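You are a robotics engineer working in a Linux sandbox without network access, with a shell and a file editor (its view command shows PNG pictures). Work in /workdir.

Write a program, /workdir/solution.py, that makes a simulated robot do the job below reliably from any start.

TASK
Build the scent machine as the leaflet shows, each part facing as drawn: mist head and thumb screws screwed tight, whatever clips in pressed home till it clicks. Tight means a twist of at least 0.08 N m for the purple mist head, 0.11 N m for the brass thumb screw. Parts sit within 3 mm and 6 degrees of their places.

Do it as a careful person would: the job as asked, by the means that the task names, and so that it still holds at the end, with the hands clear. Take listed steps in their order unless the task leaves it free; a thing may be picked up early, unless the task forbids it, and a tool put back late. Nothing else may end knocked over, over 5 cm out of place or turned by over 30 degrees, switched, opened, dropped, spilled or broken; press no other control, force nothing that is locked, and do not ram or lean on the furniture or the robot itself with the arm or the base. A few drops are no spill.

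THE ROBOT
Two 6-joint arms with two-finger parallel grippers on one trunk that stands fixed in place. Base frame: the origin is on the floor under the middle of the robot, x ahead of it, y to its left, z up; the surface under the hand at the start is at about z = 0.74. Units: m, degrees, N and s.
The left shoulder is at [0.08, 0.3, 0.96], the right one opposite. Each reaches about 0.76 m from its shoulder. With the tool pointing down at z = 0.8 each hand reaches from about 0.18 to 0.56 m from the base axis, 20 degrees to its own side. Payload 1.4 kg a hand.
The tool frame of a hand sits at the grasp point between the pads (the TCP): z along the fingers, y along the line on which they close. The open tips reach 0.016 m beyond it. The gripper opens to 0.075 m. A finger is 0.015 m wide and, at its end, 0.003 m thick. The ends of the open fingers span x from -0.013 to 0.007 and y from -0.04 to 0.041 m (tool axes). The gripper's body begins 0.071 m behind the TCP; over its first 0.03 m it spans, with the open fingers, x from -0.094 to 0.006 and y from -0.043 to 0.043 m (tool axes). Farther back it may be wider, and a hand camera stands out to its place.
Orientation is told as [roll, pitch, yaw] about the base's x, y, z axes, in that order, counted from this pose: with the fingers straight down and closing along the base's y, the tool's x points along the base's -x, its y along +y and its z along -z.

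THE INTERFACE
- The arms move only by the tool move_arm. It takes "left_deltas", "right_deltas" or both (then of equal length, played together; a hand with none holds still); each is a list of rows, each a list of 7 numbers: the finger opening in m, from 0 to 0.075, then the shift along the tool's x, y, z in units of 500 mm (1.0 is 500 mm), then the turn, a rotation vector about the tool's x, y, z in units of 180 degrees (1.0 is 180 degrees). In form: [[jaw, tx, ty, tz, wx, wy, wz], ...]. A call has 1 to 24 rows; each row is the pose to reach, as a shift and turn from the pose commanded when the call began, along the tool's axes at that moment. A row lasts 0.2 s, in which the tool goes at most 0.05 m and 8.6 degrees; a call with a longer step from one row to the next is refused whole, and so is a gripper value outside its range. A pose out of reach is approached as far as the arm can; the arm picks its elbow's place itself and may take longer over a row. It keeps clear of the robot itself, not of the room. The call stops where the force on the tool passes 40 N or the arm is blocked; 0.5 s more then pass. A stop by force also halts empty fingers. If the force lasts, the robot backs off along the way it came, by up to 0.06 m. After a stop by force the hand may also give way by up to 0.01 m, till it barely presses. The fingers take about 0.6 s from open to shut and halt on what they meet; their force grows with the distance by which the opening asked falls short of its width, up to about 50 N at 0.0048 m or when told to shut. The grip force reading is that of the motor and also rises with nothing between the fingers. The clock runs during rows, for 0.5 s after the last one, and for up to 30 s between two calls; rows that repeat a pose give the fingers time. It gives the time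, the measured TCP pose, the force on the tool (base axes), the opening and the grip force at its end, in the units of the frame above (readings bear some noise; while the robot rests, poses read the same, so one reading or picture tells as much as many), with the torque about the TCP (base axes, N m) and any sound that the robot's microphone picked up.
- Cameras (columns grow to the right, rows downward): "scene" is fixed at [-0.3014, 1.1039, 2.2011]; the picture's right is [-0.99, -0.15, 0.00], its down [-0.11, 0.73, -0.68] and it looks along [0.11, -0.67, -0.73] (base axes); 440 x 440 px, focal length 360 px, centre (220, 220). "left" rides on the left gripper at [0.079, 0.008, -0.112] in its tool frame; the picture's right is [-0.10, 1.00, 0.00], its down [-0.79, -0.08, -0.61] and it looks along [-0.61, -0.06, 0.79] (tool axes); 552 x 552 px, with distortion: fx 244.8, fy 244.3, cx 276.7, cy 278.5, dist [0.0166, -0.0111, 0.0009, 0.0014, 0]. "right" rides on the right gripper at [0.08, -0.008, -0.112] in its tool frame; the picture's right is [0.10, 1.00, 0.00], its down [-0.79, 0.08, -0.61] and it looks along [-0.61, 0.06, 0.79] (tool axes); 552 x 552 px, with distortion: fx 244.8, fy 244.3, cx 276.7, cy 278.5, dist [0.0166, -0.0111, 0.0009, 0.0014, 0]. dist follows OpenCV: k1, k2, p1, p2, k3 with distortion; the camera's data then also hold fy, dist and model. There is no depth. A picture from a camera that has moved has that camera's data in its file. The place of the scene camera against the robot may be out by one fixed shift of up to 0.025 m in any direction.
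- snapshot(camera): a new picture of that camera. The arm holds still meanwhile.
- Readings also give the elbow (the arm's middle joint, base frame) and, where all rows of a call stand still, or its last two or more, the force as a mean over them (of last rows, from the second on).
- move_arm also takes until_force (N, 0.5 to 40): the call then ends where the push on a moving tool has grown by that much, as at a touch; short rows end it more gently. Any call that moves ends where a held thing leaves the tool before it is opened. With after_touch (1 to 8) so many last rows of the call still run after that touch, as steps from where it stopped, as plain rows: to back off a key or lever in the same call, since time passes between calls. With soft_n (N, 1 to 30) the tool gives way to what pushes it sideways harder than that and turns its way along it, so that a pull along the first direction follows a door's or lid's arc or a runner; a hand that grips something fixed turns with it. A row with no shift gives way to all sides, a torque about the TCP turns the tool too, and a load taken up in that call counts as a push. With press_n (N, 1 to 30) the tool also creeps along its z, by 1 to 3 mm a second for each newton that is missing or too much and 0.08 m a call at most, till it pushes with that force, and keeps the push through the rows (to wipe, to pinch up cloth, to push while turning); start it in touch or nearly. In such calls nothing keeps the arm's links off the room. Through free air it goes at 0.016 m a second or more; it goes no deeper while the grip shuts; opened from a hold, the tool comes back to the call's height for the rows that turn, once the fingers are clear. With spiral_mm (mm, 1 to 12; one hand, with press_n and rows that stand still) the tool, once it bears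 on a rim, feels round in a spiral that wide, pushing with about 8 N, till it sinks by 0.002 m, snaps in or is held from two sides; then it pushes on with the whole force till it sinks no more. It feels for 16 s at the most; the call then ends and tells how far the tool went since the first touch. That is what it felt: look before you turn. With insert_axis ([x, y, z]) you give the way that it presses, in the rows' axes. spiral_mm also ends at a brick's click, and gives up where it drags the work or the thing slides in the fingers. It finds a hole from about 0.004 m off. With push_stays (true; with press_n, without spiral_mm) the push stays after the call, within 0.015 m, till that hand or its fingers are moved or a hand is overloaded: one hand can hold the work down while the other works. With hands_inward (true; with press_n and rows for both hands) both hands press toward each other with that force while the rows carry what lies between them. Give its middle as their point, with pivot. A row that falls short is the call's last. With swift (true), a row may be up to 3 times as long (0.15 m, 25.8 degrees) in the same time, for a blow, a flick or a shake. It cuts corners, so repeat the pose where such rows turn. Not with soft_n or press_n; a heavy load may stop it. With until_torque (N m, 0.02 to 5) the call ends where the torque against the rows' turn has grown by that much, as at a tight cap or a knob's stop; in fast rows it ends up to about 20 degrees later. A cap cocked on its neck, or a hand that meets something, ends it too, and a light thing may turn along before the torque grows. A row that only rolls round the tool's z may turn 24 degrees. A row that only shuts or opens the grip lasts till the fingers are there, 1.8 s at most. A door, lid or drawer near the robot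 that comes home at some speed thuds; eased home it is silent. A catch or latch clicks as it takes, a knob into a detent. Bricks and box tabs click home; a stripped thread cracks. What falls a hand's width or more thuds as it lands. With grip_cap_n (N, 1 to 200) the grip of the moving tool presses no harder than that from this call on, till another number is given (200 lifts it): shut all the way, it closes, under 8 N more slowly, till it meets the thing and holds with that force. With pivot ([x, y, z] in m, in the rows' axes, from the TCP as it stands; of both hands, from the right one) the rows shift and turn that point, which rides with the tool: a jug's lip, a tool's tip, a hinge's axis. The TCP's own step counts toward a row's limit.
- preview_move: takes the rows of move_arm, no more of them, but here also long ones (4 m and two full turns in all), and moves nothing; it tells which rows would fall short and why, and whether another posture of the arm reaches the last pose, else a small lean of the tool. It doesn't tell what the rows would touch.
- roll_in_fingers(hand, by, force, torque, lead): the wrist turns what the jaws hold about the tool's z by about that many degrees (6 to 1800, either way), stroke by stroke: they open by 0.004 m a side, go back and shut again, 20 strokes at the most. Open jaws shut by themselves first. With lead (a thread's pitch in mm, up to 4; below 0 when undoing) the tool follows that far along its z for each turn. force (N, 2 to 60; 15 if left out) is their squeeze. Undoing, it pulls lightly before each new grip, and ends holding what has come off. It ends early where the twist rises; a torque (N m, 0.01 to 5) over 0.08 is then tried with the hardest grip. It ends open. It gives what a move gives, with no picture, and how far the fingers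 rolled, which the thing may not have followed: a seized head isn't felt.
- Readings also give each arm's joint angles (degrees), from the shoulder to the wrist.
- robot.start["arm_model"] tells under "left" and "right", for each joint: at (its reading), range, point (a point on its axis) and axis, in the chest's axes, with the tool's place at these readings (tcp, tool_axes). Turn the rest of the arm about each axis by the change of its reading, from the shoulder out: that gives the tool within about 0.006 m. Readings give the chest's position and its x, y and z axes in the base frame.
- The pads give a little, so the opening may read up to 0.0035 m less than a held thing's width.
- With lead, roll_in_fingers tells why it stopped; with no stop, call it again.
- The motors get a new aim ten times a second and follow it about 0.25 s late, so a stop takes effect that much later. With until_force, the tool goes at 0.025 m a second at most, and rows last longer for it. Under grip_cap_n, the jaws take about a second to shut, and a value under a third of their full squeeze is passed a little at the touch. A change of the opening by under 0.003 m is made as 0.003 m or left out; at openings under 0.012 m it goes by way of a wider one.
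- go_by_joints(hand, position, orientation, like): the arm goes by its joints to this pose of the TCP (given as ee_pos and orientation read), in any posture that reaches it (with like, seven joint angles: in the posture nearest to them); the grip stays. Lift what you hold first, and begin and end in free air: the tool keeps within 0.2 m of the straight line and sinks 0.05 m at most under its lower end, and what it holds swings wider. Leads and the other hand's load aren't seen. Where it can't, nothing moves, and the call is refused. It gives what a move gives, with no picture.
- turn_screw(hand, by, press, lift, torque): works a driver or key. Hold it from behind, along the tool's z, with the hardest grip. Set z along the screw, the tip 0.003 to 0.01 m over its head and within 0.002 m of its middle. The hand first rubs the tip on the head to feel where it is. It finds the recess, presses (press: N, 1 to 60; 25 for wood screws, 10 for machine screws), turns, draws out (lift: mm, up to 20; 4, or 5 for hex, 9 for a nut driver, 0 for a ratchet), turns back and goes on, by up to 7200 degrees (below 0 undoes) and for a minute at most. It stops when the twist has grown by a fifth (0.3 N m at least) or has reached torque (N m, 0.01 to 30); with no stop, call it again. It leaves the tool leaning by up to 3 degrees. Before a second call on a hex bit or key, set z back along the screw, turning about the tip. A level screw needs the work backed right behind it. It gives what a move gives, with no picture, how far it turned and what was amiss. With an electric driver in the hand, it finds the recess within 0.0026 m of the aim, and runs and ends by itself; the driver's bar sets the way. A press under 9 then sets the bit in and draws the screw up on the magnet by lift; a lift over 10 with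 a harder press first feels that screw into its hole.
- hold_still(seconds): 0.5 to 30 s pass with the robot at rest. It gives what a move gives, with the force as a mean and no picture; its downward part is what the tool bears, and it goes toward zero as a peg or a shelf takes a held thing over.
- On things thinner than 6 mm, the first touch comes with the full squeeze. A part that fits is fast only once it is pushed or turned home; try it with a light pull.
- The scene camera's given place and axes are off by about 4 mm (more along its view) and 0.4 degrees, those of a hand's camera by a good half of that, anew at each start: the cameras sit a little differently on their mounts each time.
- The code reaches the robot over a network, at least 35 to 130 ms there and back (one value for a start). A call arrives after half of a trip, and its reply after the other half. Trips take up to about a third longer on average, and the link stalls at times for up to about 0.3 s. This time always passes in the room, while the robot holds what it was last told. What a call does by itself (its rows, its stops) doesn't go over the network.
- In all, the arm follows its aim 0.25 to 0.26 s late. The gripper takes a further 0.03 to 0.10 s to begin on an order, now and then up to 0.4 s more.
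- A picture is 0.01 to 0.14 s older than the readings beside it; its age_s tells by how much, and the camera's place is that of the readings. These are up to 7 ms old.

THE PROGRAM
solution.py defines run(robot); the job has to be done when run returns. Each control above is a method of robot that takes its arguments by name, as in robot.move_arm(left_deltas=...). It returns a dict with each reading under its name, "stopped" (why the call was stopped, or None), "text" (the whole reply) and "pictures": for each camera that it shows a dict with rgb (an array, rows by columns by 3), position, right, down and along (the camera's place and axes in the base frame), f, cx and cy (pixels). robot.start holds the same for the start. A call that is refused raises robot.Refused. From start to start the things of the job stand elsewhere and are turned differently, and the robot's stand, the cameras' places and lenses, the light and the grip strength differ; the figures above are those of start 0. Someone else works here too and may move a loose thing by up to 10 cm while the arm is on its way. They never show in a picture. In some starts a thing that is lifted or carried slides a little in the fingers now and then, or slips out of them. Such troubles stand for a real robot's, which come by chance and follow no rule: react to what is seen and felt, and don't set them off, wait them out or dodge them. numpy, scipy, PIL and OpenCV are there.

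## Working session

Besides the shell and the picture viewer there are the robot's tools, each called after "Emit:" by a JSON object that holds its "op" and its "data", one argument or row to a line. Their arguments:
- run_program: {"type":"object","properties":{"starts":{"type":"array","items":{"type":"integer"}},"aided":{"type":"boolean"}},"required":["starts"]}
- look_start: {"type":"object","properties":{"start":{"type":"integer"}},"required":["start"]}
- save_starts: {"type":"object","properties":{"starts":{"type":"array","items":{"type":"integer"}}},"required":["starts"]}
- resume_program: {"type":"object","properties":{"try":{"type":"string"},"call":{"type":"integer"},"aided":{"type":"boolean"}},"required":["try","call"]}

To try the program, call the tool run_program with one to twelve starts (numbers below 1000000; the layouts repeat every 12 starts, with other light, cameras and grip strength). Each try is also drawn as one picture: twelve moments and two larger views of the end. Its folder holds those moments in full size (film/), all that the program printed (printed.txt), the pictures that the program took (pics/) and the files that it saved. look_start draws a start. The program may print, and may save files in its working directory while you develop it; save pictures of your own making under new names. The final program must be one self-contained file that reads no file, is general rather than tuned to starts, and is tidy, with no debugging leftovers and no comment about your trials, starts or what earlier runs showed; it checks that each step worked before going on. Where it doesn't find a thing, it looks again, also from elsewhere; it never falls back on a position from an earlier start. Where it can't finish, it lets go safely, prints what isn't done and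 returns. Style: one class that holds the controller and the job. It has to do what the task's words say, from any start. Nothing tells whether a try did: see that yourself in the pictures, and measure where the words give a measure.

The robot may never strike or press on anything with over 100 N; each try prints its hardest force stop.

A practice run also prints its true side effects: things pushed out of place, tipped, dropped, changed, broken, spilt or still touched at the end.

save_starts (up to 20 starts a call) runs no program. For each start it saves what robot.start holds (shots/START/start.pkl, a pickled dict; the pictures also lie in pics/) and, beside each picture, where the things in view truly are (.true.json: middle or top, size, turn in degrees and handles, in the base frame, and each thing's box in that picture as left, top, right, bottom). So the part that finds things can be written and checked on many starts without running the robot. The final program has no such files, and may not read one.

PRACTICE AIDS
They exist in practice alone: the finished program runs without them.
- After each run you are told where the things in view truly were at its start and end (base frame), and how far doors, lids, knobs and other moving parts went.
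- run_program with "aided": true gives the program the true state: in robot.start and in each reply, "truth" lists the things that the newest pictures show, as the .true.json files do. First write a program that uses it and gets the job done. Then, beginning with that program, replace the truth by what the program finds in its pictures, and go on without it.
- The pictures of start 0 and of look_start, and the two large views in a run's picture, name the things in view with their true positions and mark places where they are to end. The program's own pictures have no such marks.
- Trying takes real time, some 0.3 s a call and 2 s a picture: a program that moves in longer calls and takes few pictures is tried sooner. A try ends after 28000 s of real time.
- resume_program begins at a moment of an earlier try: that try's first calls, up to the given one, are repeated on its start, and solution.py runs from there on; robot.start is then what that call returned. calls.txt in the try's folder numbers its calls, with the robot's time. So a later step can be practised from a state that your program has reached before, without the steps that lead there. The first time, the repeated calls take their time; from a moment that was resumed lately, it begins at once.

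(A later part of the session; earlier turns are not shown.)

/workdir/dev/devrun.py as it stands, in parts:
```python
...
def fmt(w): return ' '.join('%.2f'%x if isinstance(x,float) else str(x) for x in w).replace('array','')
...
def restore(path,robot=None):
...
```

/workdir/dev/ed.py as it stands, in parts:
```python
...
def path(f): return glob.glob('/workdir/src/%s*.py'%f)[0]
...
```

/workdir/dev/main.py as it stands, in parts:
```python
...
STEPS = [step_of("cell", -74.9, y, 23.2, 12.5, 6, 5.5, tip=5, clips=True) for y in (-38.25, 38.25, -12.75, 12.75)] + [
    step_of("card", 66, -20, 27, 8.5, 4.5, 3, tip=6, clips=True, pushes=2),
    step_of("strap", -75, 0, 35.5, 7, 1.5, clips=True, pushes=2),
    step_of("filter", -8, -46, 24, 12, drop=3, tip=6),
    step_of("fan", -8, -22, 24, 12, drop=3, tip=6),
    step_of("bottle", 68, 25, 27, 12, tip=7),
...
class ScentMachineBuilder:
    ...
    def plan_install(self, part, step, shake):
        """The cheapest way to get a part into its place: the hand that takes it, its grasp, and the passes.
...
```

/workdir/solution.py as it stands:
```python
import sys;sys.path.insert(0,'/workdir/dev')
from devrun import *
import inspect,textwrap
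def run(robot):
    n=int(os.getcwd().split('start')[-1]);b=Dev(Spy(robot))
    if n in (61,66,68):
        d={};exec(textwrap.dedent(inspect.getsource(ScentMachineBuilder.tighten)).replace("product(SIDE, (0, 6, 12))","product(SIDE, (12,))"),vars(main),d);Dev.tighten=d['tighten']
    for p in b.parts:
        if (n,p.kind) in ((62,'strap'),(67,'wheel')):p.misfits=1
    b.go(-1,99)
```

```bash
cd /workdir; cat src/q_handle.py
```

```text
    # ------------------------------------------------------------ planning a grasp

    def strain(self, hand, T, rise=45, least=3.0):
        """A price for how awkward each tool pose is for the arm; infinite with less room than that to its limits."""
        (q, spare), (_, above) = (joints_for(hand, self.errors[hand], at(z=lift) @ T) for lift in (0, rise))
        spare, tilt = np.minimum(spare, above), slope(-T[..., :3, 2])
        price = (tilt / 45) ** 2 + 0.12 * np.maximum(12 - spare, 0) + (np.maximum(48 - q[..., 2], 0) / 12) ** 2
        return np.where((spare > least) & (tilt < 72 - 2 * least), price, np.inf)

    def offers(self, hand, part, poses, margins, prices=0.0, upright=0.0, askew=((0, 0),), rise=45, give=0.0, blind=0.0):
        """For each grasp on a part at one of these poses: the lowest price, with its pose, tool pose and opening.

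        margins: the room beside each pad and its price. askew: by how much the fingers may lean
        and swivel against the part, which turns into line as they shut. blind: the price for
        not having the part in sight on the way.
        """
        grasps, room, (lean, swivel) = grasps_of(part.kind), self.room(part), np.transpose(askew)
        T = poses[:, None, None] @ grasps.poses @ (at(z=8 - np.abs(lean) / 6) @ about("x", lean))[:, None]
        T[..., :3, :3] = about("z", swivel)[:, None, :3, :3] @ T[..., :3, :3]
        T = (T @ at(z=-8)).reshape(-1, len(grasps.poses), 4, 4)
        prices = (np.ones(len(poses)) * prices)[:, None] + np.abs(lean) / 6 + np.abs(swivel) / 8
        cost = self.strain(hand, T, rise) + prices.reshape(-1, 1) + upright * slope(-T[..., :3, 2]) / 45
        angle = np.radians(np.tile(np.abs(swivel), len(poses)))[:, None]
        widths, every = (grasps.widths + 14 * np.sin(angle)) / np.cos(angle), np.arange(len(grasps.poses))
        best = SimpleNamespace(cost=every + np.inf, row=every * 0, jaw=every * 0.0)
        for row in np.argsort(cost, 0)[:np.isfinite(cost).sum(0).max()]:
            for margin, extra in margins:
                g = np.flatnonzero(cost[row, every] + extra < best.cost - 0.1)
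                jaw = np.minimum(widths[row[g], g] + 2 * margin, JAW_OPEN)
                total = cost[row[g], g] + extra + crowding(room, T[row[g], g], jaw, give)
                free = np.isfinite(total)
                total[free] += crowding(room, T[row[g], g][free] @ at(z=-APPROACH), jaw[free])
                total += blind * (gap_over(room[1], apply(T[row[g], g], SIGHT_LINE)) < 0)
                better = total < best.cost[g]
                g = g[better]
                best.cost[g], best.row[g], best.jaw[g] = total[better], row[g], jaw[better]
        best.pose, best.tool = poses[best.row // len(askew)], T[best.row, every]
        return best

    def ways_to_take(self, part, bold):
        """Each hand's offers for a part where it lies; bold ones come closer to other things, and askew."""
        turns, light = part.turns, part.kind not in HEAVY
        leans = (0, -12, 12) if light and len(turns) <= 8 else (0,)
        swivels = (0, -15, 15, -30, 30) if light and bold else (0,)
        margins = [(8, 0), (4, 0.8)] + [(2.5, 2.5)] * bold
        askew, upright = list(product(leans, swivels)), 3 * (part.kind in STUBBY)
        return {hand: self.offers(hand, part, part.T @ turns, margins, 0.0, upright, askew, give=3 * bold, blind=2.5 * light)
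                for hand in SIDE}

    def reach_to_meet(self, hand, T):
        """The least room to the joint limits on a hand's way to each of these meeting poses."""
        return np.min([joints_for(hand, self.errors[hand], pose)[1] for pose in (T, *way_to_meet(hand, T, 2))], 0)

    def meeting(self, giver, poses, part, grasps, widths):
        """The giver's best pose, of these, for both hands to have their grasps on a part; None if there is none."""
        taker, relief = OTHER[giver], np.maximum(self.room(part)[12], HEADROOM)
        pairs = np.stack([poses, poses @ inv(grasps[0]) @ grasps[1]], 1)
        wrists = apply(pairs, -WRIST_TO_TCP[None])[..., 0, 1]
        pairs = pairs[SIDE[giver] * (wrists[:, 0] - wrists[:, 1]) > 150]
        spare = np.minimum(self.reach_to_meet(giver, pairs[:, 0]), self.reach_to_meet(taker, pairs[:, 1]))
        price = pairs[:, 0, 2, 3] / 150 - np.minimum(spare, 22) / 10
        for k in np.flatnonzero(spare > 7)[np.argsort(price[spare > 7])[:30]]:
            gaps = []
            for n, hand in enumerate((giver, taker)):
                way, jaw = way_to_meet(hand, pairs[k, n], 6), min(widths[n] + 14, JAW_OPEN)
                points = apply(way, np.concatenate(hand_points(jaw, 3)))
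                gaps += [gap_over(relief, points).min() - 20,
                         hands_apart(inv(pairs[k, 1 - n]) @ way, widths[1 - n], jaw).min() - 6,
                         -depth_in(part.shape, apply(grasps[n] @ inv(pairs[k, n]), points)).max() - 4]
            if min(gaps) > 0:
                return pairs[k, 0]
        return None

    def plan_handover(self, giver, part, held, first, second):
        """The cheapest way to pass a part on, from one of the grasps held (prices: first) to any (prices: second)."""
        grasps, turns = grasps_of(part.kind), part.turns[::1 + len(part.turns) // 12]
        a, b, s = (k.ravel() for k in np.meshgrid(np.argsort(first)[:70], np.argsort(second)[:120], range(len(turns))))
        relative = inv(held.poses)[a] @ turns[s] @ grasps.poses[b]
        cost = first[a] + second[b] + np.where(relative[:, 2, 2] < 0.3, 0, np.inf)
        poses = meeting_poses(giver)
        poses = poses[self.reach_to_meet(giver, poses) > 7]
        order = np.argsort(cost)[:min(np.isfinite(cost).sum(), 6000)]
        for k in (order[start:start + 300] for start in range(0, len(order), 300)):
            gap = np.min([hands_apart(relative[k], held.widths[a[k]] + u, grasps.widths[b[k]] + v)
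                          for u, v in ((0, 14), (10, 0))], 0)
            cost[k] += np.where(gap > 2.5, 0.3 * np.maximum(6 - gap, 0), np.inf)
            for j in k[np.argsort(cost[k])[:min((gap > 2.5).sum(), 12)]]:
                pair = held.poses[a[j]], turns[s[j]] @ grasps.poses[b[j]]
                T = self.meeting(giver, poses, part, pair, (held.widths[a[j]], grasps.widths[b[j]]))
                if T is not None:
                    return SimpleNamespace(cost=cost[j], first=a[j], second=b[j], turn=turns[s[j]], T=T)
        return None

    # ------------------------------------------------------------ picking up and letting go

    def steer(self, hand, T, step=6.0):
        """Moves the tool straight to T, allowing for how far it trails its command just now."""
        goal = self.command(hand, T, np.clip(self.trail(hand) - self.sag[hand], -2, 2))
        self.play(hand, stepped(self.aim[hand], goal, step, min(step / 2, 7)))

    def settle(self, hand, T, tolerance, tries=3):
        """Nudges the tool till it is at T."""
        for _ in range(tries):
            off = step_between(self.tool(hand), T)
            if norm(off * [1, 1, 0.3, 0.3, 0.3, 0.5]) < tolerance:
                break
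            self.steer(hand, T, 3.0)
        self.note("settled", step_between(T, self.tool(hand)))  #DBG

    def shut(self, hand, part, width, force):
        """Shuts the fingers on a part, and checks that they stop at its width."""
        self.set_jaw(hand, 0, grip_cap_n=force)
        if not max(width - 4.5, EMPTY) < self.opening(hand) < width + 2.5:
            raise Trouble("the fingers shut to %.0f mm on the %s" % (self.opening(hand), part.kind))

    def see_held(self, hand, view):
        """Refines how the part lies in the fingers, where it may also have slid; tells whether it is there."""
        def fit_with(earlier, slid):
            views = [SimpleNamespace(**dict(vars(v), T=view.T)) for v in earlier] + [view]
            if slid:
                cov = carried(spread([4, 0.6, 4], [1.5, 12, 1.5]), tool, T[:3, 3])
                depth = np.r_[unit(T[:3, 3] - view.T[:3, 3]), 0, 0, 0] / (part.shape.radius / 14)
                return self.refit(part, views, T, inv(inv(cov) + np.outer(depth, depth)))
            cov = carried(spread([1.3, 0.4, 1.3], [0.8, 2.5, 0.8]), tool, T[:3, 3])
            return self.judge(part, views, tool @ part.grip, cov, T)

        part, tool = self.held[hand], view.T @ inv(self.mount[hand])
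        T = tool @ part.gripped
        doubt = fit_with([], True).merit > fit_with([], False).merit + 0.12
        if doubt:  # a second picture, against another background
            self.play(hand, at(z=[12, 24]) @ self.aim[hand])
            part.views = [self.view_from(hand)]
            self.play(hand, at(z=[-12, -24]) @ self.aim[hand])
        fit = fit_with(part.views[-2:], False)
        slid = fit_with(part.views, True) if doubt else fit
        self.note("held", part.kind, fit.merit, fit.support, step_between(inv(tool) @ T, inv(tool) @ fit.T), *(("slid", slid.merit, slid.support, step_between(inv(tool) @ T, inv(tool) @ slid.T)) if doubt else ()))  #DBG
        if slid.merit > max(fit.merit + 0.14, LIKELY) and slid.support > fit.support + 0.04:
            fit, part.gripped = slid, inv(tool) @ slid.T
        self.picture(view, part, fit.T, "held")  #DBG
        part.views.append(view)
        if fit.merit > 0.4:
            part.grip = inv(tool) @ fit.T
        part.T = tool @ part.grip
        return fit.merit > 0.4

    def check_held(self, hand, view):
        part = self.held[hand]
        if self.opening(hand) < max(part.width - 4.5, EMPTY) or not self.see_held(hand, view):
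            raise Trouble("the %s is not in the fingers as it should be" % part.kind)

    def close_in(self, hand, part, grasp, g, view, cov):
        """From just short of a part: fits it once more, moves in to the grasp number g and shuts the fingers."""
        grasps, fit = grasps_of(part.kind), self.refit(part, [view], part.T, cov)
        self.note("before", part.kind, fit.merit, fit.support, step_between(part.T, fit.T))  #DBG
        self.picture(view, part, fit.T, "before")  #DBG
        if fit.merit > POSSIBLE + 0.05:
            part.T = fit.T
        elif in_sight(view, apply(part.T, hull_points(part.kind)), self.others(part)).mean() > 0.4 or self.together:
            raise Trouble("the %s is not where it was" % part.kind)
        target = part.T @ grasp
        for short in (22, 4):
            self.steer(hand, target @ at(z=-short))
        self.steer(hand, target, 3.0)
        self.settle(hand, target, 1.0)
        off = step_between(np.eye(4), inv(target) @ self.tool(hand))
        self.shut(hand, part, grasps.widths[g], 200 if part.kind in HEAVY else 45)
        self.held = dict.fromkeys(SIDE) | {hand: part}
        part.grip = part.gripped = inv(grasps.poses[g] @ nudged(np.eye(4), off * [1, 0, 1, 0, 1, 0]))
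        part.width, part.views = grasps.widths[g], []

    def lift_out(self, hand, rise):
        """Lifts the held part straight up, but leaves it in the machine if it is stuck there."""
        start, part = self.tool(hand), self.held[hand]
        inside = part.kind not in HEAVY and beside_chassis(self.chassis.T, part) < 0
        self.slide(hand, at(z=rise) @ start, 5.0)
        self.note("rose", rise, (self.tool(hand) - start)[2, 3])  #DBG
        if inside and (self.tool(hand) - start)[2, 3] < rise - 14:
            self.slide(hand, start, 5.0)
            self.let_go(hand, part.width + 10)
            raise Trouble("the %s is stuck" % part.kind)

    def pick(self, hand, part, offer, g):
        """Takes a part by the grasp number g of an offer."""
        part.T = part.home = offer.pose[g]
        self.travel(hand, offer.tool[g] @ at(z=-APPROACH), offer.jaw[g])
        self.close_in(hand, part, inv(part.T) @ offer.tool[g], g, self.look(hand), spread([2.5, 2.5, 0.8], [1.5, 1.5, 3]))
        self.clicks, raised = 0, at(z=25) @ self.tool(hand)
        self.lift_out(hand, 25)
        for _ in range(2 * (part.kind in HEAVY)):
            self.sag[hand] = self.trail(hand)
            self.slide(hand, raised, 5.0)
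        self.check_held(hand, self.view_from(hand))

    def hand_over(self, giver, part, prices):
        """Passes a part to the other hand, whose grasps have these prices; gives the number of the new grasp."""
        taker, grasps, width = OTHER[giver], grasps_of(part.kind), part.width
        held = SimpleNamespace(poses=inv(part.grip)[None], widths=np.array([width]))
        plan = self.plan_handover(giver, part, held, np.zeros(1), prices)
        if plan is None:
            raise Trouble("the %s cannot be handed over as it is held" % part.kind)
        grasp = plan.turn @ grasps.poses[plan.second]
        self.note("handover", plan.cost, plan.T[:3, 3], plan.T[:3, 2], (plan.T @ part.grip @ grasp)[:3, 2], grasps.widths[plan.second])  #DBG
        self.travel(giver, way_to_meet(giver, plan.T, 2)[1])
        self.together = True
        self.travel(taker, way_to_meet(taker, plan.T @ part.grip @ grasp, 2)[1], grasps.widths[plan.second] + 14)
        self.slide(giver, plan.T, 12.0)
        self.check_held(giver, self.view_from(giver))
        self.slide(taker, way_to_meet(taker, part.T @ grasp, 2)[0], 12.0)
        view = self.view_from(taker)
        part.T = part.T @ plan.turn
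        self.close_in(taker, part, grasps.poses[plan.second], plan.second, view, spread(3, 2))
        self.withdraw(giver, width + 10)
        self.check_held(taker, self.view_from(taker))
        return plan.second

    def withdraw(self, hand, jaw):
        """Opens the fingers that far and draws them back, away from the other hand if that is near."""
        self.set_jaw(hand, jaw)
        if self.together:
            for T in way_to_meet(hand, self.tool(hand), 2):
                self.slide(hand, T, 10.0)
            self.together = False
            self.park(hand)
        else:
            self.slide(hand, self.tool(hand) @ at(z=-APPROACH), 6.0)

    def let_go(self, hand, jaw):
        part, self.held[hand], self.sag[hand] = self.held[hand], None, np.zeros(6)
        part.T = self.tool(hand) @ part.grip
        self.relax(hand, 1.5)
        self.withdraw(hand, jaw)

    def touch_down(self, hand):
        """Lowers the tool straight, till it or what it holds bears lightly on something."""
        goal, heights = self.tool(hand), [np.inf, np.inf]
        if self.held[hand]:
            self.held[hand].views = []
        while len(heights) < 40:
            heights.append(self.tool(hand)[2, 3])
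            if heights[-3] - heights[-1] < 4.5:
                return
            goal[2, 3] = heights[-1] - 6
            self.steer(hand, goal, 3.5)

    def bear_down(self, hand, start, force, point):
        """Presses straight down with a point of the tool, which is kept over its pose at the start."""
        T = at(z=(self.tool(hand) - start)[2, 3]) @ start
        self.lean(hand, np.array([T] * 6), force - np.array([6, 4, 2, 0, 0, 0]), point)
        self.note("bear", force, step_between(start, self.tool(hand)))  #DBG

    def free_spots(self, part, near):
        """Flat spots with room for a part, near that point, priced; a tray is best, as it keeps things from rolling."""
        relief, inland = self.room(part)[1][::4, ::4], 4 * distance_transform_edt(self.table[::4, ::4])
        room = 4 * np.maximum(*(distance_transform_edt(relief == level) for level in (0, TRAY_FLOOR))) - part.shape.radius
        free = (room > min(3, 30 - part.shape.radius)) & (inland > part.shape.radius + 30)
        spots = np.c_[np.argwhere(free) * 4 + MAP_CORNER, relief[free]]
        prices = (norm(spots[:, :2] - near, axis=1) / 120 - spots[:, 2] / 8
                  + np.maximum(30 - room[free], 0) / 8 + 0.5 * self.rng.random(len(spots)))
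        prices += np.interp((np.abs(apply(inv(self.stand), spots)[:, :2]) - [115, 67.5]).max(1) - part.shape.radius,
                            (ELBOW_ROOM, ELBOW_ROOM + 1, 70), (10, 1.5, 0))
        chosen = []
        while len(chosen) < 20 and np.isfinite(prices).any():
            chosen.append(np.r_[spots[prices.argmin()], prices.min()])
            prices[norm(spots - chosen[-1][:3], axis=1) < 35] = np.inf
        return np.reshape(chosen, (-1, 4))

    def resting_places(self, hand, part):
        """Tool poses in which the held part lies on a free spot or, failing that, where it came from, priced."""
        home = (part.home @ inv(part.grip))[None]
        if part.kind in HEAVY:
            return home, np.zeros(1)
        spots, alike = self.free_spots(part, [440, SIDE[hand] * 230]), part.turns[::1 + len(part.turns) // 20]
        turns = np.r_[(RESTING[part.kind][:, None] @ alike).reshape(-1, 4, 4), (DOWN @ part.grip)[None]]
        lift = -apply(turns, part.shape.corners)[..., 2].min(1)
        T = at(z=lift) @ turns @ inv(part.grip)
        prices = np.r_[np.arange(len(turns) - 1) // len(alike), 6] + np.ptp(apply(turns, part.shape.corners)[..., 2], 1) / 24
        dip = np.maximum(-apply(T, np.concatenate(hand_points(part.width + 10)))[..., 2].min(1), 0)
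        T = at(*spots[:, :3].T)[:, None, None] @ ROUND[::2, None] @ at(z=dip) @ T
        prices = np.broadcast_to(spots[:, 3, None, None] + prices + dip, T.shape[:3]).ravel()
        T = T.reshape(-1, 4, 4)
        clear = gap_over(self.room()[5], apply(T @ part.grip, hull_points(part.kind))) > -1
        return np.r_[T[clear], home], np.r_[prices[clear], 15]

    def put_down(self, hand, poses=None):
        """Lays what a hand holds on a free spot, or down at one of these poses."""
        part = self.held[hand]
        T, prices = self.resting_places(hand, part) if poses is None else (poses @ inv(part.grip), 0.0)
        cost, jaw = prices + self.strain(hand, T), min(part.width + 10, JAW_OPEN)
        order = np.argsort(cost)[:np.isfinite(cost).sum()]
        for k in (order[start:start + 500] for start in range(0, len(order), 500)):
            total = cost[k] + crowding(self.room(), at(z=2) @ T[k], jaw)
            if np.isfinite(total).any():
                self.note("put down", total.min(), (T[k[total.argmin()]] @ part.grip)[:3, 3])  #DBG
                self.travel(hand, at(z=16) @ T[k[total.argmin()]])
                break
        self.touch_down(hand)
        self.let_go(hand, jaw)

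    def recover(self):
        """After a mishap: brings the hands into free air, lays down what they hold and finds the machine again."""
        for hand in sorted(SIDE, key=lambda hand: self.held[hand] is not None):
            part = self.held[hand]
            self.relax(hand)
            if part:
                self.set_jaw(hand, 0)
                part.width = self.opening(hand) + 1
            if part and self.opening(hand) < EMPTY:
                part.T = self.tool(hand) @ part.grip
                part.T[2, 3] = height(self.room()[1], part.T[:3, 3]) + 10 * (part.kind not in HEAVY)
                part, self.held[hand], self.sag[hand] = None, None, np.zeros(6)
            if part and self.clicks:
                self.let_go(hand, part.width + 10)
            elif part:
                self.lift_out(hand, 30)
                self.put_down(hand)
            elif not self.parked[hand]:
                self.withdraw(hand, self.opening(hand) + 10)
        if not self.machine_known:
            self.locate_large(self.base())

    # ------------------------------------------------------------ the chassis

    def stand_price(self, T):
        """A price for how far the arms must reach with the chassis at each pose, and how the cover gets onto it."""
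        price, covering = 0.0, np.full(len(T), 40.0)
        for step, part in zip((step for step in STEPS if step.kind != "cover"), self.parts):
            far = {hand: norm((T @ step.place)[:, :2, 3] - [SHOULDER_X, s * SHOULDER_Y], axis=1) for hand, s in SIDE.items()}
            side, nearer = "left" if part.T is None or part.T[1, 3] > self.chassis.T[1, 3] else "right", np.minimum(*far.values())
            direct, passed = ((np.maximum(way - 440, 0) / 90) ** 2 for way in (far[side], nearer))
            price += np.minimum(direct, passed + 1.5) + 40 * step.twist * (np.maximum(nearer - 450, 0) / 30) ** 2
        grasps, step = grasps_of("cover"), next(step for step in STEPS if step.kind == "cover")
        for hand in SIDE:
            first = grasps.prices + self.strain(hand, self.cover.T @ grasps.poses)
            for g in np.flatnonzero(first < 1.5):
                tool = T @ step.place @ grasps.poses[g]
                covering = np.minimum(covering, first[g] + self.strain(hand, tool, step.rim + 45))
        return price + covering

    def stands(self):
        """Places for the chassis, one for each way that it may face, priced by reach and by the parts in the way."""
        x, y = np.mgrid[370:560:10, -200:201:10].reshape(2, -1)
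        taken, inland = self.room(self.chassis, *self.parts)[12], distance_transform_edt(self.table)
        best = []
        for yaw in range(-180, 180, 15):
            T = at(x, y) @ about("z", yaw)
            edge = height(inland, apply(T, FOOT)).min(1)
            free = (height(taken, apply(T, FOOT)).max(1) == 0) & (edge > 8)
            if free.any():
                T, price = T[free], self.stand_price(T[free]) + np.maximum(2 - edge[free] / 25, 0)
                for part in self.others(*self.large.values()):
                    price += np.interp(beside_chassis(T, part), (ELBOW_ROOM, ELBOW_ROOM + 1, 70), (5, 1.5, 0))
                best.append((T[price.argmin()], price.min()))
        return map(np.array, zip(*best, (self.chassis.T, 1e3)))

    def set_aside(self, part):
        """Takes a loose part in any way and lays it on a free spot."""
        self.locate(part)
        here, prices = self.ways_to_take(part, True), grasps_of(part.kind).prices
        hand = min(SIDE, key=lambda hand: (prices + here[hand].cost).min())
        if not np.isfinite(here[hand].cost.min()):
            raise Trouble("there is no way to take the " + part.kind)
        self.pick(hand, part, here[hand], (prices + here[hand].cost).argmin())
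        self.put_down(hand)

    def plan_stand(self):
        """The cheapest way to bring the chassis to where both arms reach it well; None if it may stay."""
        chassis, plans = self.chassis, []
        stands, prices = self.stands()
        self.note("stand", self.stand_price(chassis.T[None]), prices.min())  #DBG
        propped = gap_over(widened(self.room(chassis)[1], -4), apply(chassis.T, FOOT)) < -3
        for hand in SIDE if propped or self.stand_price(chassis.T[None])[0] > prices.min() + 2 else ():
            here = self.offers(hand, chassis, chassis.T[None], [(9, 0)])
            there = self.offers(hand, chassis, stands, [(6, 0)], 2 * prices)
            total = grasps_of("chassis").prices + here.cost + there.cost
            g = total.argmin()
            if np.isfinite(total[g]):
                plans.append(SimpleNamespace(cost=total[g], hand=hand, here=here, g=g, stand=there.pose[g]))
        return min(plans, key=lambda plan: plan.cost, default=None)

    def bring_chassis(self):
        """Moves the chassis within easy reach, once the parts that lie in its way are set aside."""
        chassis = self.chassis
        for _ in range(3):
            plan = self.plan_stand()
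            if plan is None:
                return
            hand, self.stand = plan.hand, plan.stand
            self.note("plan", plan.cost, hand, plan.g, step_between(np.eye(4), plan.stand))  #DBG
            for part in self.others(*self.large.values()):
                if beside_chassis(plan.stand, part) < ELBOW_ROOM:
                    self.set_aside(part)
            self.machine_known = False
            self.pick(hand, chassis, plan.here, plan.g)
            self.travel(hand, at(z=20) @ plan.stand @ inv(chassis.grip))
            self.touch_down(hand)
            self.let_go(hand, chassis.width + 14)
            self.move_machine(levelled(chassis.T, 0))
            self.register(hand, 6)
            self.machine_known = True
```

```bash
cd /workdir; python3 dev/build.py; cat dev/devrun.py; cat dev/build.py; ls runs/047_start64 | head -40
```

```text
"""development wrapper: logs calls, records pictures, checkpoints"""
import os;os.environ['OMP_NUM_THREADS']='1';os.environ['OPENBLAS_NUM_THREADS']='1'
import sys,pickle,time,traceback,shutil,zlib;sys.path.insert(0,'/workdir/dev')
import main
from main import *
cv2.setNumThreads(1);main.print=lambda *a:None
np.set_printoptions(precision=2,suppress=True,linewidth=200,legacy='1.25')
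def fmt(w): return ' '.join('%.2f'%x if isinstance(x,float) else str(x) for x in w).replace('array','')
class Spy:
    def __init__(s,robot,n=0):s.r=robot;s.n=n;s.start=robot.start;s.Refused=robot.Refused;s.log=open('log.txt','a',buffering=1);s.t0=time.time();s.truth=None;s.seen={}
    def __getattr__(s,k):
        def f(**a):
            s.n+=1;r=getattr(s.r,k)(**a)
            if r.get('truth'):
                s.truth=r['truth']
                for t in s.truth:s.seen[t['name'],tuple(np.round(np.array(t['centre'])*100))]=t
            if k!='snapshot':
                h=a.get('hand') or ('left' if 'left_deltas' in a else 'right')
                extra=[l for l in r['text'].split('\n') if not l.startswith(('clock','left_','right_','chest')) and ('joints allow' not in l or 'reach' in l)]
                s.log.write('#%d t%.0f %s %s %s F%s w%.1f g%.0f %s\n'%(s.n,r['clock'],k,h[0],{x:(len(y) if 'deltas' in x else y) for x,y in a.items() if x not in('hand','insert_axis','position','orientation','like')},r[h+'_force'],r[h+'_gripper_width']*1e3,r[h+'_grip_force'],' | '.join(extra).replace('; the commanded pose is now the measured one','').replace('tool went since the first touch','went')))
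            return r
        return f
class Dev(ScentMachineBuilder):
    def note(s,*w):s.robot.log.write('  '+fmt(w)+'\n')
    def snap(s,hand):
        v=super().snap(hand);v.n=s.robot.n;s.note('snap #%d'%v.n,hand);return v
    def picture(s,view,part,T,label):
        import off
        r=min(max(part.shape.radius*1.4,35),130);os.makedirs('c',exist_ok=True)
        cv2.imwrite('c/%04d_%s.png'%(view.n,label),off.crop(view,T[:3,3],r,[(part.shape,T)],300,'%d %s %s'%(view.n,label,part.kind),s.others(part)))
    def true(s,*kinds):
        from truth import short
        L=[(short(t['name']),np.array(t['centre'])*1e3-[0,0,740],t['yaw'],t['tilt']) for t in s.robot.truth or []]
        C=[at(p[0],p[1],0)@about('z',y) for n,p,y,t in L if n=='chassis']
        for n,p,y,t in L:
            if n in kinds and (n!='cell' or p[2]>24 or len(kinds)>1):
                if C and n!='chassis' and norm(p[:2]-C[0][:2,3])<135:s.note('TRUE(ch)',n,apply(inv(C[0]),p[None])[0],'yaw %.0f tilt %.1f'%((y-step_between(np.eye(4),C[0])[5]+180)%360-180,t))
                elif n=='chassis' or not C:s.note('TRUE',n,p,'yaw %.0f tilt %.1f'%(y,t))
    def save(s,tag):
        d={k:v for k,v in vars(s).items() if k not in('robot','last_room','views') or k=='views' and tag=='stock'};d['reading']={k:v for k,v in s.reading.items() if k!='pictures'}
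        A=[*s.large.values(),*s.parts];d['truth']=getattr(s.robot,'seen',None)
        for t in A:t.shape=None
        open('ck_%s.pkl'%tag,'wb').write(zlib.compress(pickle.dumps((s.robot.n,d)),1))
        for t in A:t.shape=SHAPES[t.kind]
        s.note('CHECKPOINT',tag,'call',s.robot.n,'clock %.0f real %.0f cpu %.0f'%(s.reading['clock'],time.time()-s.robot.t0,time.process_time()))
    def complete(s,step):
        k=[x is step for x in STEPS].index(True);s.save('s%d'%k);s.note('STEP',k,step.kind);super().complete(step);s.note('DONE',k,step.kind)
    def go(s,first=0,last=99):
        try:
            if first<0:s.prepare()
            for step in STEPS[max(first,0):last]:s.complete(step)
            s.save('end');s.stand_clear()
        except Exception:s.note('EXC',traceback.format_exc()[-900:]);s.stand_clear()
def restore(path,robot=None):
    n,d=pickle.loads(zlib.decompress(open(path,'rb').read()));b=Dev.__new__(Dev);vars(b).update(d);b.last_room=(None,None)
    for t in [*b.large.values(),*b.parts]:
        t.shape=SHAPES[t.kind]
        vars(t).setdefault('turned',0.)
    if robot:b.robot=Spy(robot,n)
    else:b.note=b.picture=lambda *w:None
    return b
"""python3 dev/build.py [final]: joins src/*.py into dev/main.py (and, with 'final', strips #DBG lines into solution.py)"""
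import glob,sys
src=''.join(open(f).read() for f in sorted(glob.glob('/workdir/src/[a-z]_*.py')))
open('/workdir/dev/main.py','w').write(src)
if 'final' in sys.argv:
    open('/workdir/solution.py','w').write(''.join(l for l in src.splitlines(True) if '#DBG' not in l).rstrip()+'\n')
c
calls.txt
ck_s0.pkl
ck_s1.pkl
ck_s10.pkl
ck_s11.pkl
ck_s12.pkl
ck_s13.pkl
ck_s14.pkl
ck_s15.pkl
ck_s16.pkl
ck_s17.pkl
ck_s2.pkl
ck_s3.pkl
ck_s4.pkl
ck_s5.pkl
ck_s6.pkl
ck_s7.pkl
ck_s8.pkl
ck_s9.pkl
ck_stock.pkl
film
film.png
log.txt
pics
printed.txt
solution.py
```

```bash
cd /workdir; cat > /tmp/t2.py <<'EOF'
import sys;sys.path.insert(0,'/workdir/dev')
from devrun import *
for n in sys.argv[1:]:
  for k in (16,17):
    try:b=restore('/workdir/runs/%s/ck_s%d.pkl'%(n,k))
    except Exception as e: print(n,k,e);continue
    step=STEPS[k];part=[p for p in b.parts if p.kind==step.kind][0]
    b.note=lambda *w:print('  ',fmt(w))
    t=time.time();print(n,step.kind,part.T[:3,3],part.T[2,2]);p=b.plan_install(part,step,0);print('   t %.1f'%(time.time()-t))
EOF
python3 /tmp/t2.py 047_start64 047_start61 047_start60 047_start62 047_start63 047_start65 047_start66 047_start67 047_start68
```

```text
047_start64 wheel [465.94 257.32  12.2 ] 0.9999928459591856
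   plan wheel 2.02  left [] 22 [-0.43  0.   12.09] tilts 9.80 10.00 z 87.00 [2.0, 20.4, inf, inf]
   t 0.7
047_start64 nozzle [533.37  81.28   9.75] 0.9991747298624186
   plan nozzle 15.38 bold right [] 22 [-7.8   0.    7.51] tilts 30.20 30.00 z 90.00 [inf, 21.0, 15.4, 27.5, inf, inf, inf, inf, inf, inf, inf, inf, inf, inf]
   t 4.7
047_start61 wheel [394.51 216.11   7.34] 0.9999042984030243
   plan wheel 2.18  left [] 22 [-0.43  0.   12.09] tilts 10.50 10.00 z 87.00 [2.2, 20.5, 6.3, 24.6]
   t 0.6
047_start61 nozzle [502.05  86.81  11.46] 0.9999797799965272
   plan nozzle 7.91  left [] 22 [-7.8   0.    7.51] tilts 30.27 30.00 z 90.00 [7.9, 21.7, inf, inf, inf, inf, inf, inf, inf, inf, inf, inf, inf, inf]
   t 2.0
047_start60 wheel [341.32 181.07   6.67] 0.999995943291666
   plan wheel 1.21  left [] 22 [-1.5  0.  12. ] tilts 0.16 0.00 z 87.00 [1.2, 20.4, 3.4, 22.8]
   t 0.7
047_start60 nozzle [403.53 340.22  10.82] 0.9998815001539073
   plan nozzle 5.04  left [430. 108.] 22 [-1.5  0.   8. ] tilts 0.88 0.00 z 89.00 [6.1, 20.5, inf, inf, 5.0, 9.2, inf, 7.3, inf, inf, inf, inf, inf, inf]
   t 2.2
047_start62 16 [Errno 2] No such file or directory: '/workdir/runs/047_start62/ck_s16.pkl'
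047_start62 17 [Errno 2] No such file or directory: '/workdir/runs/047_start62/ck_s17.pkl'
047_start63 wheel [530.44  53.89   5.98] 0.9999693454794429
   plan wheel 3.61  left [] 22 [ 1.5  0.  12. ] tilts 0.45 0.00 z 87.00 [3.6, 22.3, 6.2, 25.0]
   t 0.6
047_start63 nozzle [343.69  90.28  12.17] 0.9999311403472949
   plan nozzle 0.45  right [] 22 [-1.5  0.   8. ] tilts 0.67 0.00 z 89.00 [6.5, 20.4, 0.4, 20.4]
   t 0.6
047_start65 wheel [467.07 186.64  12.83] 0.9999748028325209
   plan wheel 2.25  left [] 22 [-0.43  0.   12.09] tilts 9.59 10.00 z 87.00 [2.3, 20.4, 6.4, 24.7]
   t 0.6
047_start65 nozzle [382.25  99.16  10.3 ] 0.999991034349687
   plan nozzle 0.92  right [] 22 [-1.5  0.   8. ] tilts 0.24 0.00 z 89.00 [7.8, 20.4, 0.9, 20.9]
   t 0.6
047_start66 16 [Errno 2] No such file or directory: '/workdir/runs/047_start66/ck_s16.pkl'
047_start66 17 [Errno 2] No such file or directory: '/workdir/runs/047_start66/ck_s17.pkl'
047_start67 wheel [464.02 237.55  12.68] 0.9999992035389329
   plan wheel 0.40  left [] 22 [-1.5  0.  12. ] tilts 0.07 0.00 z 87.00 [0.4, 20.4, inf, inf]
   t 0.7
047_start67 nozzle [398.03 273.08  10.16] 0.9997351072155904
   plan nozzle 3.26  left [] 22 [5.86 0.   8.7 ] tilts 18.70 20.00 z 89.00 [3.3, 21.0, inf, inf]
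   t 0.5
047_start68 16 [Errno 2] No such file or directory: '/workdir/runs/047_start68/ck_s16.pkl'
047_start68 17 [Errno 2] No such file or directory: '/workdir/runs/047_start68/ck_s17.pkl'
```

```bash
cd /workdir; cat src/f_grasp.py src/m_class.py src/o_move.py
```

```text
# ---------------------------------------------------------------- the leaflet, and ways to hold its parts


def step_of(kind, x, y, z, rim, rest=0.0, drop=0.0, tip=0.0, clips=False, pushes=0, twist=0.0, thread=0.0):
    """A part's place on the chassis, and its fastening: a clip, or a thread of so many degrees and that twist in N m.

    rim, rest and drop are heights above that place: where the part first meets its seat, where
    it lies till it is fastened, and from where it may be let go. A part that has a snug pocket
    is tipped by that angle to find it. One that clips is pushed so many times while it is still
    held, and only then left to the fingertips.
    """
    return SimpleNamespace(kind=kind, place=at(x, y, z), rim=rim, rest=rest, drop=drop, tip=tip, clips=clips,
                           pushes=pushes, twist=twist, thread=thread)


STEPS = [step_of("cell", -74.9, y, 23.2, 12.5, 6, 5.5, tip=5, clips=True) for y in (-38.25, 38.25, -12.75, 12.75)] + [
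    step_of("card", 66, -20, 27, 8.5, 4.5, 3, tip=6, clips=True, pushes=2),
    step_of("strap", -75, 0, 35.5, 7, 1.5, clips=True, pushes=2),
    step_of("filter", -8, -46, 24, 12, drop=3, tip=6),
    step_of("fan", -8, -22, 24, 12, drop=3, tip=6),
    step_of("bottle", 68, 25, 27, 12, tip=7),
    step_of("pump", -12, 18, 29, 12, tip=8),
    step_of("tube", 68, 25, 35, 38.5, drop=12),
    step_of("bridge", 5, 18, 54, 7, 1, clips=True, pushes=2),
    step_of("mist head", 68, 25, 64, 18.5, 6, 6, twist=0.08, thread=720),
    step_of("cover", 0, 0, 3, 86, tip=3),
    *(step_of("screw", x, y, 79, 13, 4, 7, twist=0.11, thread=2185) for x, y in SCREW_POSTS),
    step_of("wheel", 45, -47, 87, 8, 2.5, 2, clips=True, pushes=4),
    step_of("nozzle", 68, 25, 89, 8.5, 5.5, 1, clips=True, pushes=4),
]
ALL_ROUND = np.arange(0, 360, 10)
ROUND, HALF_TURN = about("z", ALL_ROUND), about("z", [0, 180])
OVER = about("x", [0, 180])
EITHER_WAY = (HALF_TURN[:, None] @ OVER).reshape(-1, 4, 4)
# The turns by which a part may be taken for itself.
SYMMETRY = {kind: ROUND for kind in ("pump", "tube", "mist head", "screw", "wheel", "nozzle")} | {
    "cell": about("x", ALL_ROUND), "strap": HALF_TURN, "filter": EITHER_WAY,
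    "fan": np.r_[EITHER_WAY, EITHER_WAY @ about("y", 90)],
    "bottle": ROUND[::9], "bridge": HALF_TURN, "card": ROUND[:1], "cover": ROUND[:1], "chassis": ROUND[:1]}
# Parts whose top the cameras cannot tell from their other sides, and the turns that they miss.
LOOK_ALIKE = {"strap": OVER, "wheel": OVER, "filter": OVER, "fan": SYMMETRY["fan"]}
# Where a part may be pinched: the closing axis, the width, the point between the pads, and a price.
PINCHES = {
    "cell": [("y", 14.5, (x, 0, 0), abs(x) / 8) for x in (-14, 0, 14)] + [("x", 49.5, (0, 0, 0), 1.5)],
    "card": [("x", 50, (0, 0, z), 0) for z in (-10, 1, 12)] + [("z", 38, (x, 0, 0), 0.5) for x in (-16, 0, 16)],
    "strap": [("x", 16, (0, y, 1), abs(y) / 30) for y in (-25, 0, 25)] + [("z", 10, (0, y, 0), 1) for y in (-25, 25)],
    "fan": [("y", 12, (0, 0, 13), 0), ("x", 40, (0, 0, 12), 0.2), ("x", 40, (0, 0, -12), 0.2)],
    "filter": [("y", 8, (0, 0, 13), 0), ("x", 40, (0, 0, 12), 0.2), ("x", 40, (0, 0, -12), 0.2)],
    "bottle": [("y", 35, (0, 0, 3), 0), ("y", 35, (0, 0, -12), 0.5), ("y", 17.5, (0, 0, 18), 1.5)],
    "pump": [("y", 27, (0, 0, 8), 0), ("y", 27, (0, 0, -14), 0.5), ("z", 50, (0, 0, 0), 2)],
    "tube": [("y", 14, (0, 0, 19.5), 0), ("y", 5.6, (0, 0, 0), 1), ("y", 5.6, (0, 0, -14), 1.2)],
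    "bridge": [("y", 14, (x, 0, 0), abs(x) / 30) for x in (-14, 0, 14)]
              + [("z", 14, (x, 0, 0), 0.3) for x in (-16, 0, 16)] + [("x", 50, (0, 0, 0), 0.5)],
    "mist head": [("y", 30, (0, 0, 2), 0), ("y", 30, (0, 0, -13), 0.3), ("z", 47.4, (0, 0, 0), 2)],
    "screw": [("y", 20, (0, 0, 7), 0), ("y", 4.8, (0, 0, -6), 1), ("z", 11, (0, 7, 6.5), 1.5)],
    "wheel": [("y", 22, (0, 0, 1), 0), ("z", 14, (0, 6, 0), 1)],
    "nozzle": [("y", 22, (0, 0, -3), 0)],
    "cover": [("y", 14.7, (-2, -5, 88), 0), ("x", 59, (-2, -5, 88), 0.5)],
    "chassis": [],
}
KNURLS = {"mist head": (15, 30, 30), "screw": (20, 20, 200)}  # for screwing: the TCP's height, the width, the grip
APPROACH = 28.0  # the last stretch to a part runs along the fingers
SIGHT_LINE = np.linspace([79, 0, -112 - APPROACH], [0, 0, 8], 16)[:-2]  # from the camera, before that stretch
ASIDE = 110.0  # how far to their own sides the hands wait before and after they meet
HANDOVER_PRICE = 3.0
RELAY_PRICE = 2.0
STUBBY = "wheel", "nozzle"  # best taken from straight above, and passed on by way of the table
ELBOW_ROOM = 24.0  # parts nearer than this to where the chassis is to stand are set aside first
FOOT = skin([box(230, 135, 0, 0.1, None)], 20)  # points under the chassis
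EMPTY = 1.5  # fingers that shut closer than this hold nothing
PAD = -1.5  # the middle of the pads in the tool's x


@lru_cache
def grasps_of(kind):
    """The ways to pinch a part: tool poses in the part's axes, with their widths and prices."""
    frames = [(at(*point) @ {"x": about("z", 90), "y": np.eye(4), "z": about("x", 90)}[axis], width, price)
              for axis, width, point, price in PINCHES[kind]]
    if kind == "chassis":
        # Off its middle, the chassis swings in the fingers unless they close toward that middle.
        frames = [(at(x, y, z) @ about("z", np.degrees(np.arctan2(y, x)) + skew), width,
                   np.hypot(x, y) / 100 * (2 + abs(skew - 90) / 7))
                  for x, y, z, width in ((22, 18, 36, 12), (-34, 48, 60, 13), (45, -47, 58, 12))
                  for skew in range(0, 180, 15)]
    poses, widths, prices = [], [], []
    for frame, width, price in frames:
        for depth, extra in ((2, 0), (7, 0.1), (11, 0.4), (13, 1.2)):
            T = (frame @ about("y", ALL_ROUND)[:, None] @ HALF_TURN @ at(-PAD, 0, -depth)).reshape(-1, 4, 4)
            near, far = hand_points(width + 3)
            T = T[depth_in(SHAPES[kind], apply(T, near[::2])).max(1) < -0.5]
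            T = T[depth_in(SHAPES[kind], apply(T, far[far[:, 2] > -70][::2])).max(1) < -1.5]
            poses, widths, prices = poses + list(T), widths + [width] * len(T), prices + [price + extra] * len(T)
    return SimpleNamespace(poses=np.array(poses), widths=np.array(widths), prices=np.array(prices))


@lru_cache
def meeting_poses(hand):
    """Poses over the middle of the table in which a hand may hold something out to the other one."""
    *pose, spin = (a.ravel() for a in np.meshgrid((400, 460, 520), (-50, 0, 50), (150, 190, 230), np.arange(-150, -20, 20),
                                                  np.arange(15, 110, 15), np.arange(0, 360, 15)))
    return hand_pose(hand, *pose) @ about("z", spin)


def way_to_meet(hand, T, count):
    """So many poses on the way by which a hand leaves a meeting at T: back along the fingers, then to its own side."""
    return np.array([at(y=SIDE[hand] * y) @ T @ at(z=-APPROACH - 12) for y in np.linspace(0, ASIDE, count)])


def beside_chassis(T, part):
    """The gap between a part and the chassis at each pose."""
    return (np.abs(apply(inv(T) @ part.T, part.shape.corners)[..., :2]) - [115, 67.5]).max(-1).min(-1)
# ---------------------------------------------------------------- the controller and the job


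# Poses for a first look, as x, y (to the hand's own side), z, yaw and pitch.
OVERVIEW = [(370, 470, 220, 10, 20), (470, 380, 200, 75, 10), (545, 320, 190, 0, 25), (380, 290, 235, 0, 15),
            (450, 280, 200, -75, 10), (500, 90, 200, -15, 22), (370, 120, 215, -25, 12), (420, 110, 170, -70, 30)]
WHOLE_TABLE = [(x, y) for x in (375, 505, 635) for y in np.arange(-585, 600, 130)]
HEADROOM = 55  # kept free on the way, for parts that lie where they are not expected


def hand_pose(hand, x, y, z, yaw, pitch):
    return at(x, SIDE[hand] * y, z) @ about("z", SIDE[hand] * yaw) @ about("y", -pitch) @ DOWN


def parking_pose(hand):
    return hand_pose(hand, 220, 430, 260, 20, 0)


def thing_of(kind):
    """T is a thing's pose, if known, place its pose on the chassis once it is in, and tries where it was reached for."""
    return SimpleNamespace(kind=kind, shape=SHAPES[kind], turns=SYMMETRY.get(kind), T=None, place=None, tries=[],
                           misfits=0, turned=0.0)


class Trouble(Exception):
    """A step did not work out."""


MISHAPS = Trouble, ArithmeticError, LookupError, ValueError  # the others come from pictures that make no sense


class ScentMachineBuilder:
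    """Finds the parts with the hand cameras and puts the machine together."""

    def __init__(self, robot):
        self.robot, self.reading = robot, robot.start
        self.rng = np.random.default_rng(0)
        self.errors = {hand: np.zeros(18) for hand in SIDE}
        self.drift = {hand: np.eye(4) for hand in SIDE}  # what the last picture showed beyond the errors
        self.sag = {hand: np.zeros(6) for hand in SIDE}  # how far the joints give under a heavy load
        self.gain = {hand: np.ones(3) for hand in SIDE}
        self.aim = {hand: self.read_pose(hand) for hand in SIDE}  # the pose last commanded
        self.jaw = {hand: JAW_OPEN for hand in SIDE}
        self.mount = {}
        for hand in SIDE:
            picture = robot.start["pictures"][hand]
            camera = at(*(1000 * np.array(picture["position"]) - [0, 0, TABLE_HEIGHT]))
            axes = np.array([picture["right"], picture["down"], picture["along"]])
            camera[:3, :3] = Rotation.from_matrix(axes.T).as_matrix()
            self.mount[hand] = inv(self.aim[hand]) @ camera
        self.held, self.parked, self.together = dict.fromkeys(SIDE), dict.fromkeys(SIDE, False), False
        self.large = {kind: thing_of(kind) for kind in ("chassis", "cover", "fittings tray", "parts tray", "leaflet")}
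        self.parts = [thing_of(step.kind) for step in STEPS if step.kind != "cover"]
        self.chassis, self.cover = self.large["chassis"], self.large["cover"]
        self.chassis.place, self.stand = np.eye(4), np.eye(4)
        self.marks = []  # the things by which the cameras find their places
        self.table, self.last_room, self.machine_known, self.clicks = None, (None, None), True, 0

    # ------------------------------------------------------------ readings

    def read_pose(self, hand):
        T = at(*(1000 * np.array(self.reading[hand + "_ee_pos"]) - [0, 0, TABLE_HEIGHT]))
        T[:3, :3] = Rotation.from_euler("xyz", self.reading[hand + "_orientation"], degrees=True).as_matrix()
        return T @ DOWN

    def joints(self, hand):
        return inverse(hand, self.read_pose(hand))[0]

    def tool(self, hand):
        return self.drift[hand] @ true_pose(hand, self.errors[hand], self.joints(hand))

    def opening(self, hand):
        return 1000 * self.reading[hand + "_gripper_width"]

    # ------------------------------------------------------------ moving

    def reach(self, hand, T):
        """The joint readings that bring the tool to T, and the room left to the limits."""
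        return joints_for(hand, self.errors[hand], inv(self.drift[hand]) @ T)

    def command(self, hand, T, give=0.0):
        """The pose to ask for so that the tool gets to T, or as near as it can, where the joints give that much."""
        return forward(hand, nearest_joints(hand, forward(hand, self.reach(hand, T)[0] + self.sag[hand] + give)))

    def trail(self, hand):
        """By how much each joint falls short of its command."""
        return inverse(hand, self.aim[hand])[0] - self.joints(hand)

    def took(self, hand, pose):
        """Notes a command that the robot has carried out, and any click that it heard meanwhile."""
        self.aim[hand] = pose
        self.clicks += any(sound in self.reading["text"].partition("heard")[2] for sound in ("snap", "click"))

    def go_to(self, hand, pose):
        """Commands a pose outright, by the joints; tells whether the robot took it."""
        try:
            self.reading = self.robot.go_by_joints(
                hand=hand, position=((pose[:3, 3] + [0, 0, TABLE_HEIGHT]) / 1000).tolist(),
                orientation=Rotation.from_matrix((pose @ DOWN)[:3, :3]).as_euler("xyz", degrees=True).tolist(),
                like=list(self.reading[hand + "_joint angles"]))
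        except self.robot.Refused:
            return False
        self.took(hand, pose)
        return True

    def relax(self, hand, sink=0.0):
        """Takes the command, which a push or a stop leaves unknown, back to where the tool is."""
        for lift in (-sink, 2, 8):
            q = nearest_joints(hand, at(z=lift) @ self.read_pose(hand)) + self.sag[hand]
            if self.go_to(hand, forward(hand, nearest_joints(hand, forward(hand, q)))):
                return
        raise Trouble("the %s arm does not take its commands" % hand)

    def send(self, hand, poses, **options):
        """One call of move_arm through these commanded poses, or as near them as the arm gets."""
        poses = forward(hand, nearest_joints(hand, poses))
        steps = step_between(np.eye(4), inv(self.aim[hand]) @ poses)
        rows = np.c_[np.full(len(steps), self.jaw[hand] / 1000), steps[:, :3] / 500, steps[:, 3:] / 180]
        try:
            self.reading = self.robot.move_arm(**{hand + "_deltas": rows.tolist()}, **options)
        except self.robot.Refused as refusal:
            raise Trouble("a move of the %s hand was refused (%s)" % (hand, refusal))
        self.took(hand, poses[-1])

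    def play(self, hand, poses, jaw=None, slack=1.0, **options):
        """Runs through commanded poses, one a row; slack tells how much more than usual the tool may trail them."""
        self.jaw[hand] = self.jaw[hand] if jaw is None else min(jaw, JAW_OPEN)
        poses = np.r_[stepped(self.aim[hand], poses[0], 48, 8)[:-1], poses]
        for k in range(0, len(poses), 24):
            self.send(hand, poses[k:k + 24], **options)
            behind = np.max(apart(self.aim[hand], self.read_pose(hand)) / np.array([45, 10]))
            if self.reading["stopped"] or "out of reach" in self.reading["text"] or behind > slack:
                self.note("behind", apart(self.aim[hand], self.read_pose(hand)), self.joints(hand), self.trail(hand))  #DBG
                raise Trouble("the %s hand did not get through its move (%s)" % (hand, self.reading["stopped"]))

    def lean(self, hand, poses, forces, point):
        """Takes the tool through these poses while a point, given in its axes, bears down with these forces."""
        poses = self.command(hand, poses, np.outer(forces, joint_give(hand, self.joints(hand), point)))
        self.play(hand, np.r_[stepped(self.aim[hand], poses[0], 10, 3), poses[1:]], slack=1 + np.max(forces) / 5)

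    def slide(self, hand, T, step=8.0, jaw=None, **options):
        """Moves the tool straight to T, by so many mm a row."""
        self.play(hand, stepped(self.aim[hand], self.command(hand, T), step, min(step / 2, 7)), jaw, **options)

    def set_jaw(self, hand, jaw, **options):
        self.play(hand, np.array([self.aim[hand]] * 2), jaw, **options)

    def room(self, *left_out):
        """The relief of all known things but these, widened by several radii."""
        things = self.others(*left_out, *self.held.values())
        key = [thing.T.tobytes() for thing in things]
        if key != self.last_room[0]:
            relief = relief_of(things)
            self.last_room = key, {radius: widened(relief, radius) for radius in (1, 3, 5, 6, 8, 12)}
        return self.last_room[1]

    def moving_points(self, hand):
        """Points on the gripper and on what it holds, in the tool's axes."""
        near, far = hand_points(max(self.opening(hand), self.jaw[hand]))
        part = self.held[hand]
        return np.r_[near[::5], far, apply(part.grip, hull_points(part.kind)) if part else near[:0]]

    def travel(self, hand, T, jaw=None):
        """Takes the tool to T by the lowest way that clears everything on the table."""
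        if not self.parked[OTHER[hand]] and not self.together:
            self.park(OTHER[hand])
        self.jaw[hand] = self.jaw[hand] if jaw is None else min(jaw, JAW_OPEN)
        self.drift[hand], self.parked[hand] = np.eye(4), False
        if self.held[hand]:
            self.held[hand].views = []
        relief, points = np.maximum(self.room()[12], HEADROOM), self.moving_points(hand)
        start, goal = self.aim[hand], self.command(hand, T)
        line = forward(hand, np.linspace(inverse(hand, start)[0], inverse(hand, goal)[0], 50))

        def lifted(poses, level):
            q = nearest_joints(hand, at(z=np.maximum(level - poses[..., 2, 3], 0)) @ poses)
            return q, forward(hand, q)

        def clearance(q):
            return gap_over(relief, apply(true_pose(hand, self.errors[hand], q - self.sag[hand]), points))

        for level in np.arange(line[:, 2, 3].min(), 400, 15):
            q, cruise = lifted(line, level)
            if clearance(q).min() > 18 + 15 * self.sag[hand].any():
                break
        else:
            raise Trouble("there is no free way for the %s hand" % hand)
        pace = (28, 5) if self.held[hand] else (45, 7.3)
        up, down = (lifted(end, np.linspace(end[2, 3], level, 20))[1] for end in (start, goal))
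        legs = np.r_[start[None], up], np.r_[up[-1:], cruise], np.r_[down[::-1], goal[None]]
        rows = [thinned(leg, *pace) for leg in legs if np.max(apart(leg[0], leg)) > 0.01]
        self.play(hand, np.concatenate([np.r_[leg, leg[-1:]] for leg in rows] + [goal[None]]))

    def park(self, hand):
        """Takes a hand out of the way, beside the table."""
        self.parked[OTHER[hand]], other = True, self.parked[OTHER[hand]]
        try:
            self.travel(hand, parking_pose(hand))
        finally:
            self.parked[OTHER[hand]] = other
        self.parked[hand] = True

    def viewpoint(self, hand, point, taken, distance, part):
        """A hand's pose for a close look at a point, from another side than the views taken; None if there is none."""
        yaw, pitch, far = (a.ravel() for a in np.meshgrid(np.arange(0, 360, 15), (0, 15, 30, 42), (1, 1.2, 1.5)))
        T = at(*point) @ about("z", yaw) @ about("y", -pitch) @ DOWN
        T = T @ at(*-apply(self.mount[hand], np.outer(far * distance, unit(np.array([0, -0.42, 1])))).T)
        q, spare = joints_for(hand, self.errors[hand], T)
        eyes = (T @ self.mount[hand])[:, :3, 3]
        cost = (3 * far + np.abs(pitch - 28) / 40 + np.abs(q - self.joints(hand)).max(1) / 150
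                + 0.3 * np.maximum(8 - spare, 0) + 0.3 * self.rng.random(len(T)))
        for view in taken:
            cost += 5 * np.maximum(unit(eyes - point) @ unit(view.T[:3, 3] - point) - 0.6, 0)
        for thing in self.others(part):
            run = cast(thing.shape, apply(inv(thing.T), eyes), unit(point - eyes) @ thing.T[:3, :3])[0]
            cost += 4 * (run < norm(point - eyes, axis=1) - 12)
        relief = np.maximum(self.room()[12], HEADROOM)
        clear = gap_over(relief, apply(T, np.concatenate(hand_points(JAW_OPEN, 2)))) > 22
        cost[~clear | (spare < 2)] = np.inf
        return T[cost.argmin()] if np.isfinite(cost.min()) else None

    def view_from(self, hand):
        view = self.snap(hand)
        self.mask_fingers(view)
        return view

    def look(self, hand):
        """A view from where the hand is, corrected by the landmarks in it."""
        view = self.view_from(hand)
        self.drift[hand] = self.anchor(view) @ self.drift[hand]
        return view

    def look_at(self, point, taken=(), distance=160.0, part=None):
        """A list of one close view of a point, or an empty one where no hand gets there."""
        for hand in sorted(SIDE, key=lambda hand: -SIDE[hand] * point[1]):
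            T = self.viewpoint(hand, point, taken, distance, part)
            if T is not None:
                self.travel(hand, T, JAW_OPEN)
                return [self.look(hand)]
        return []
```

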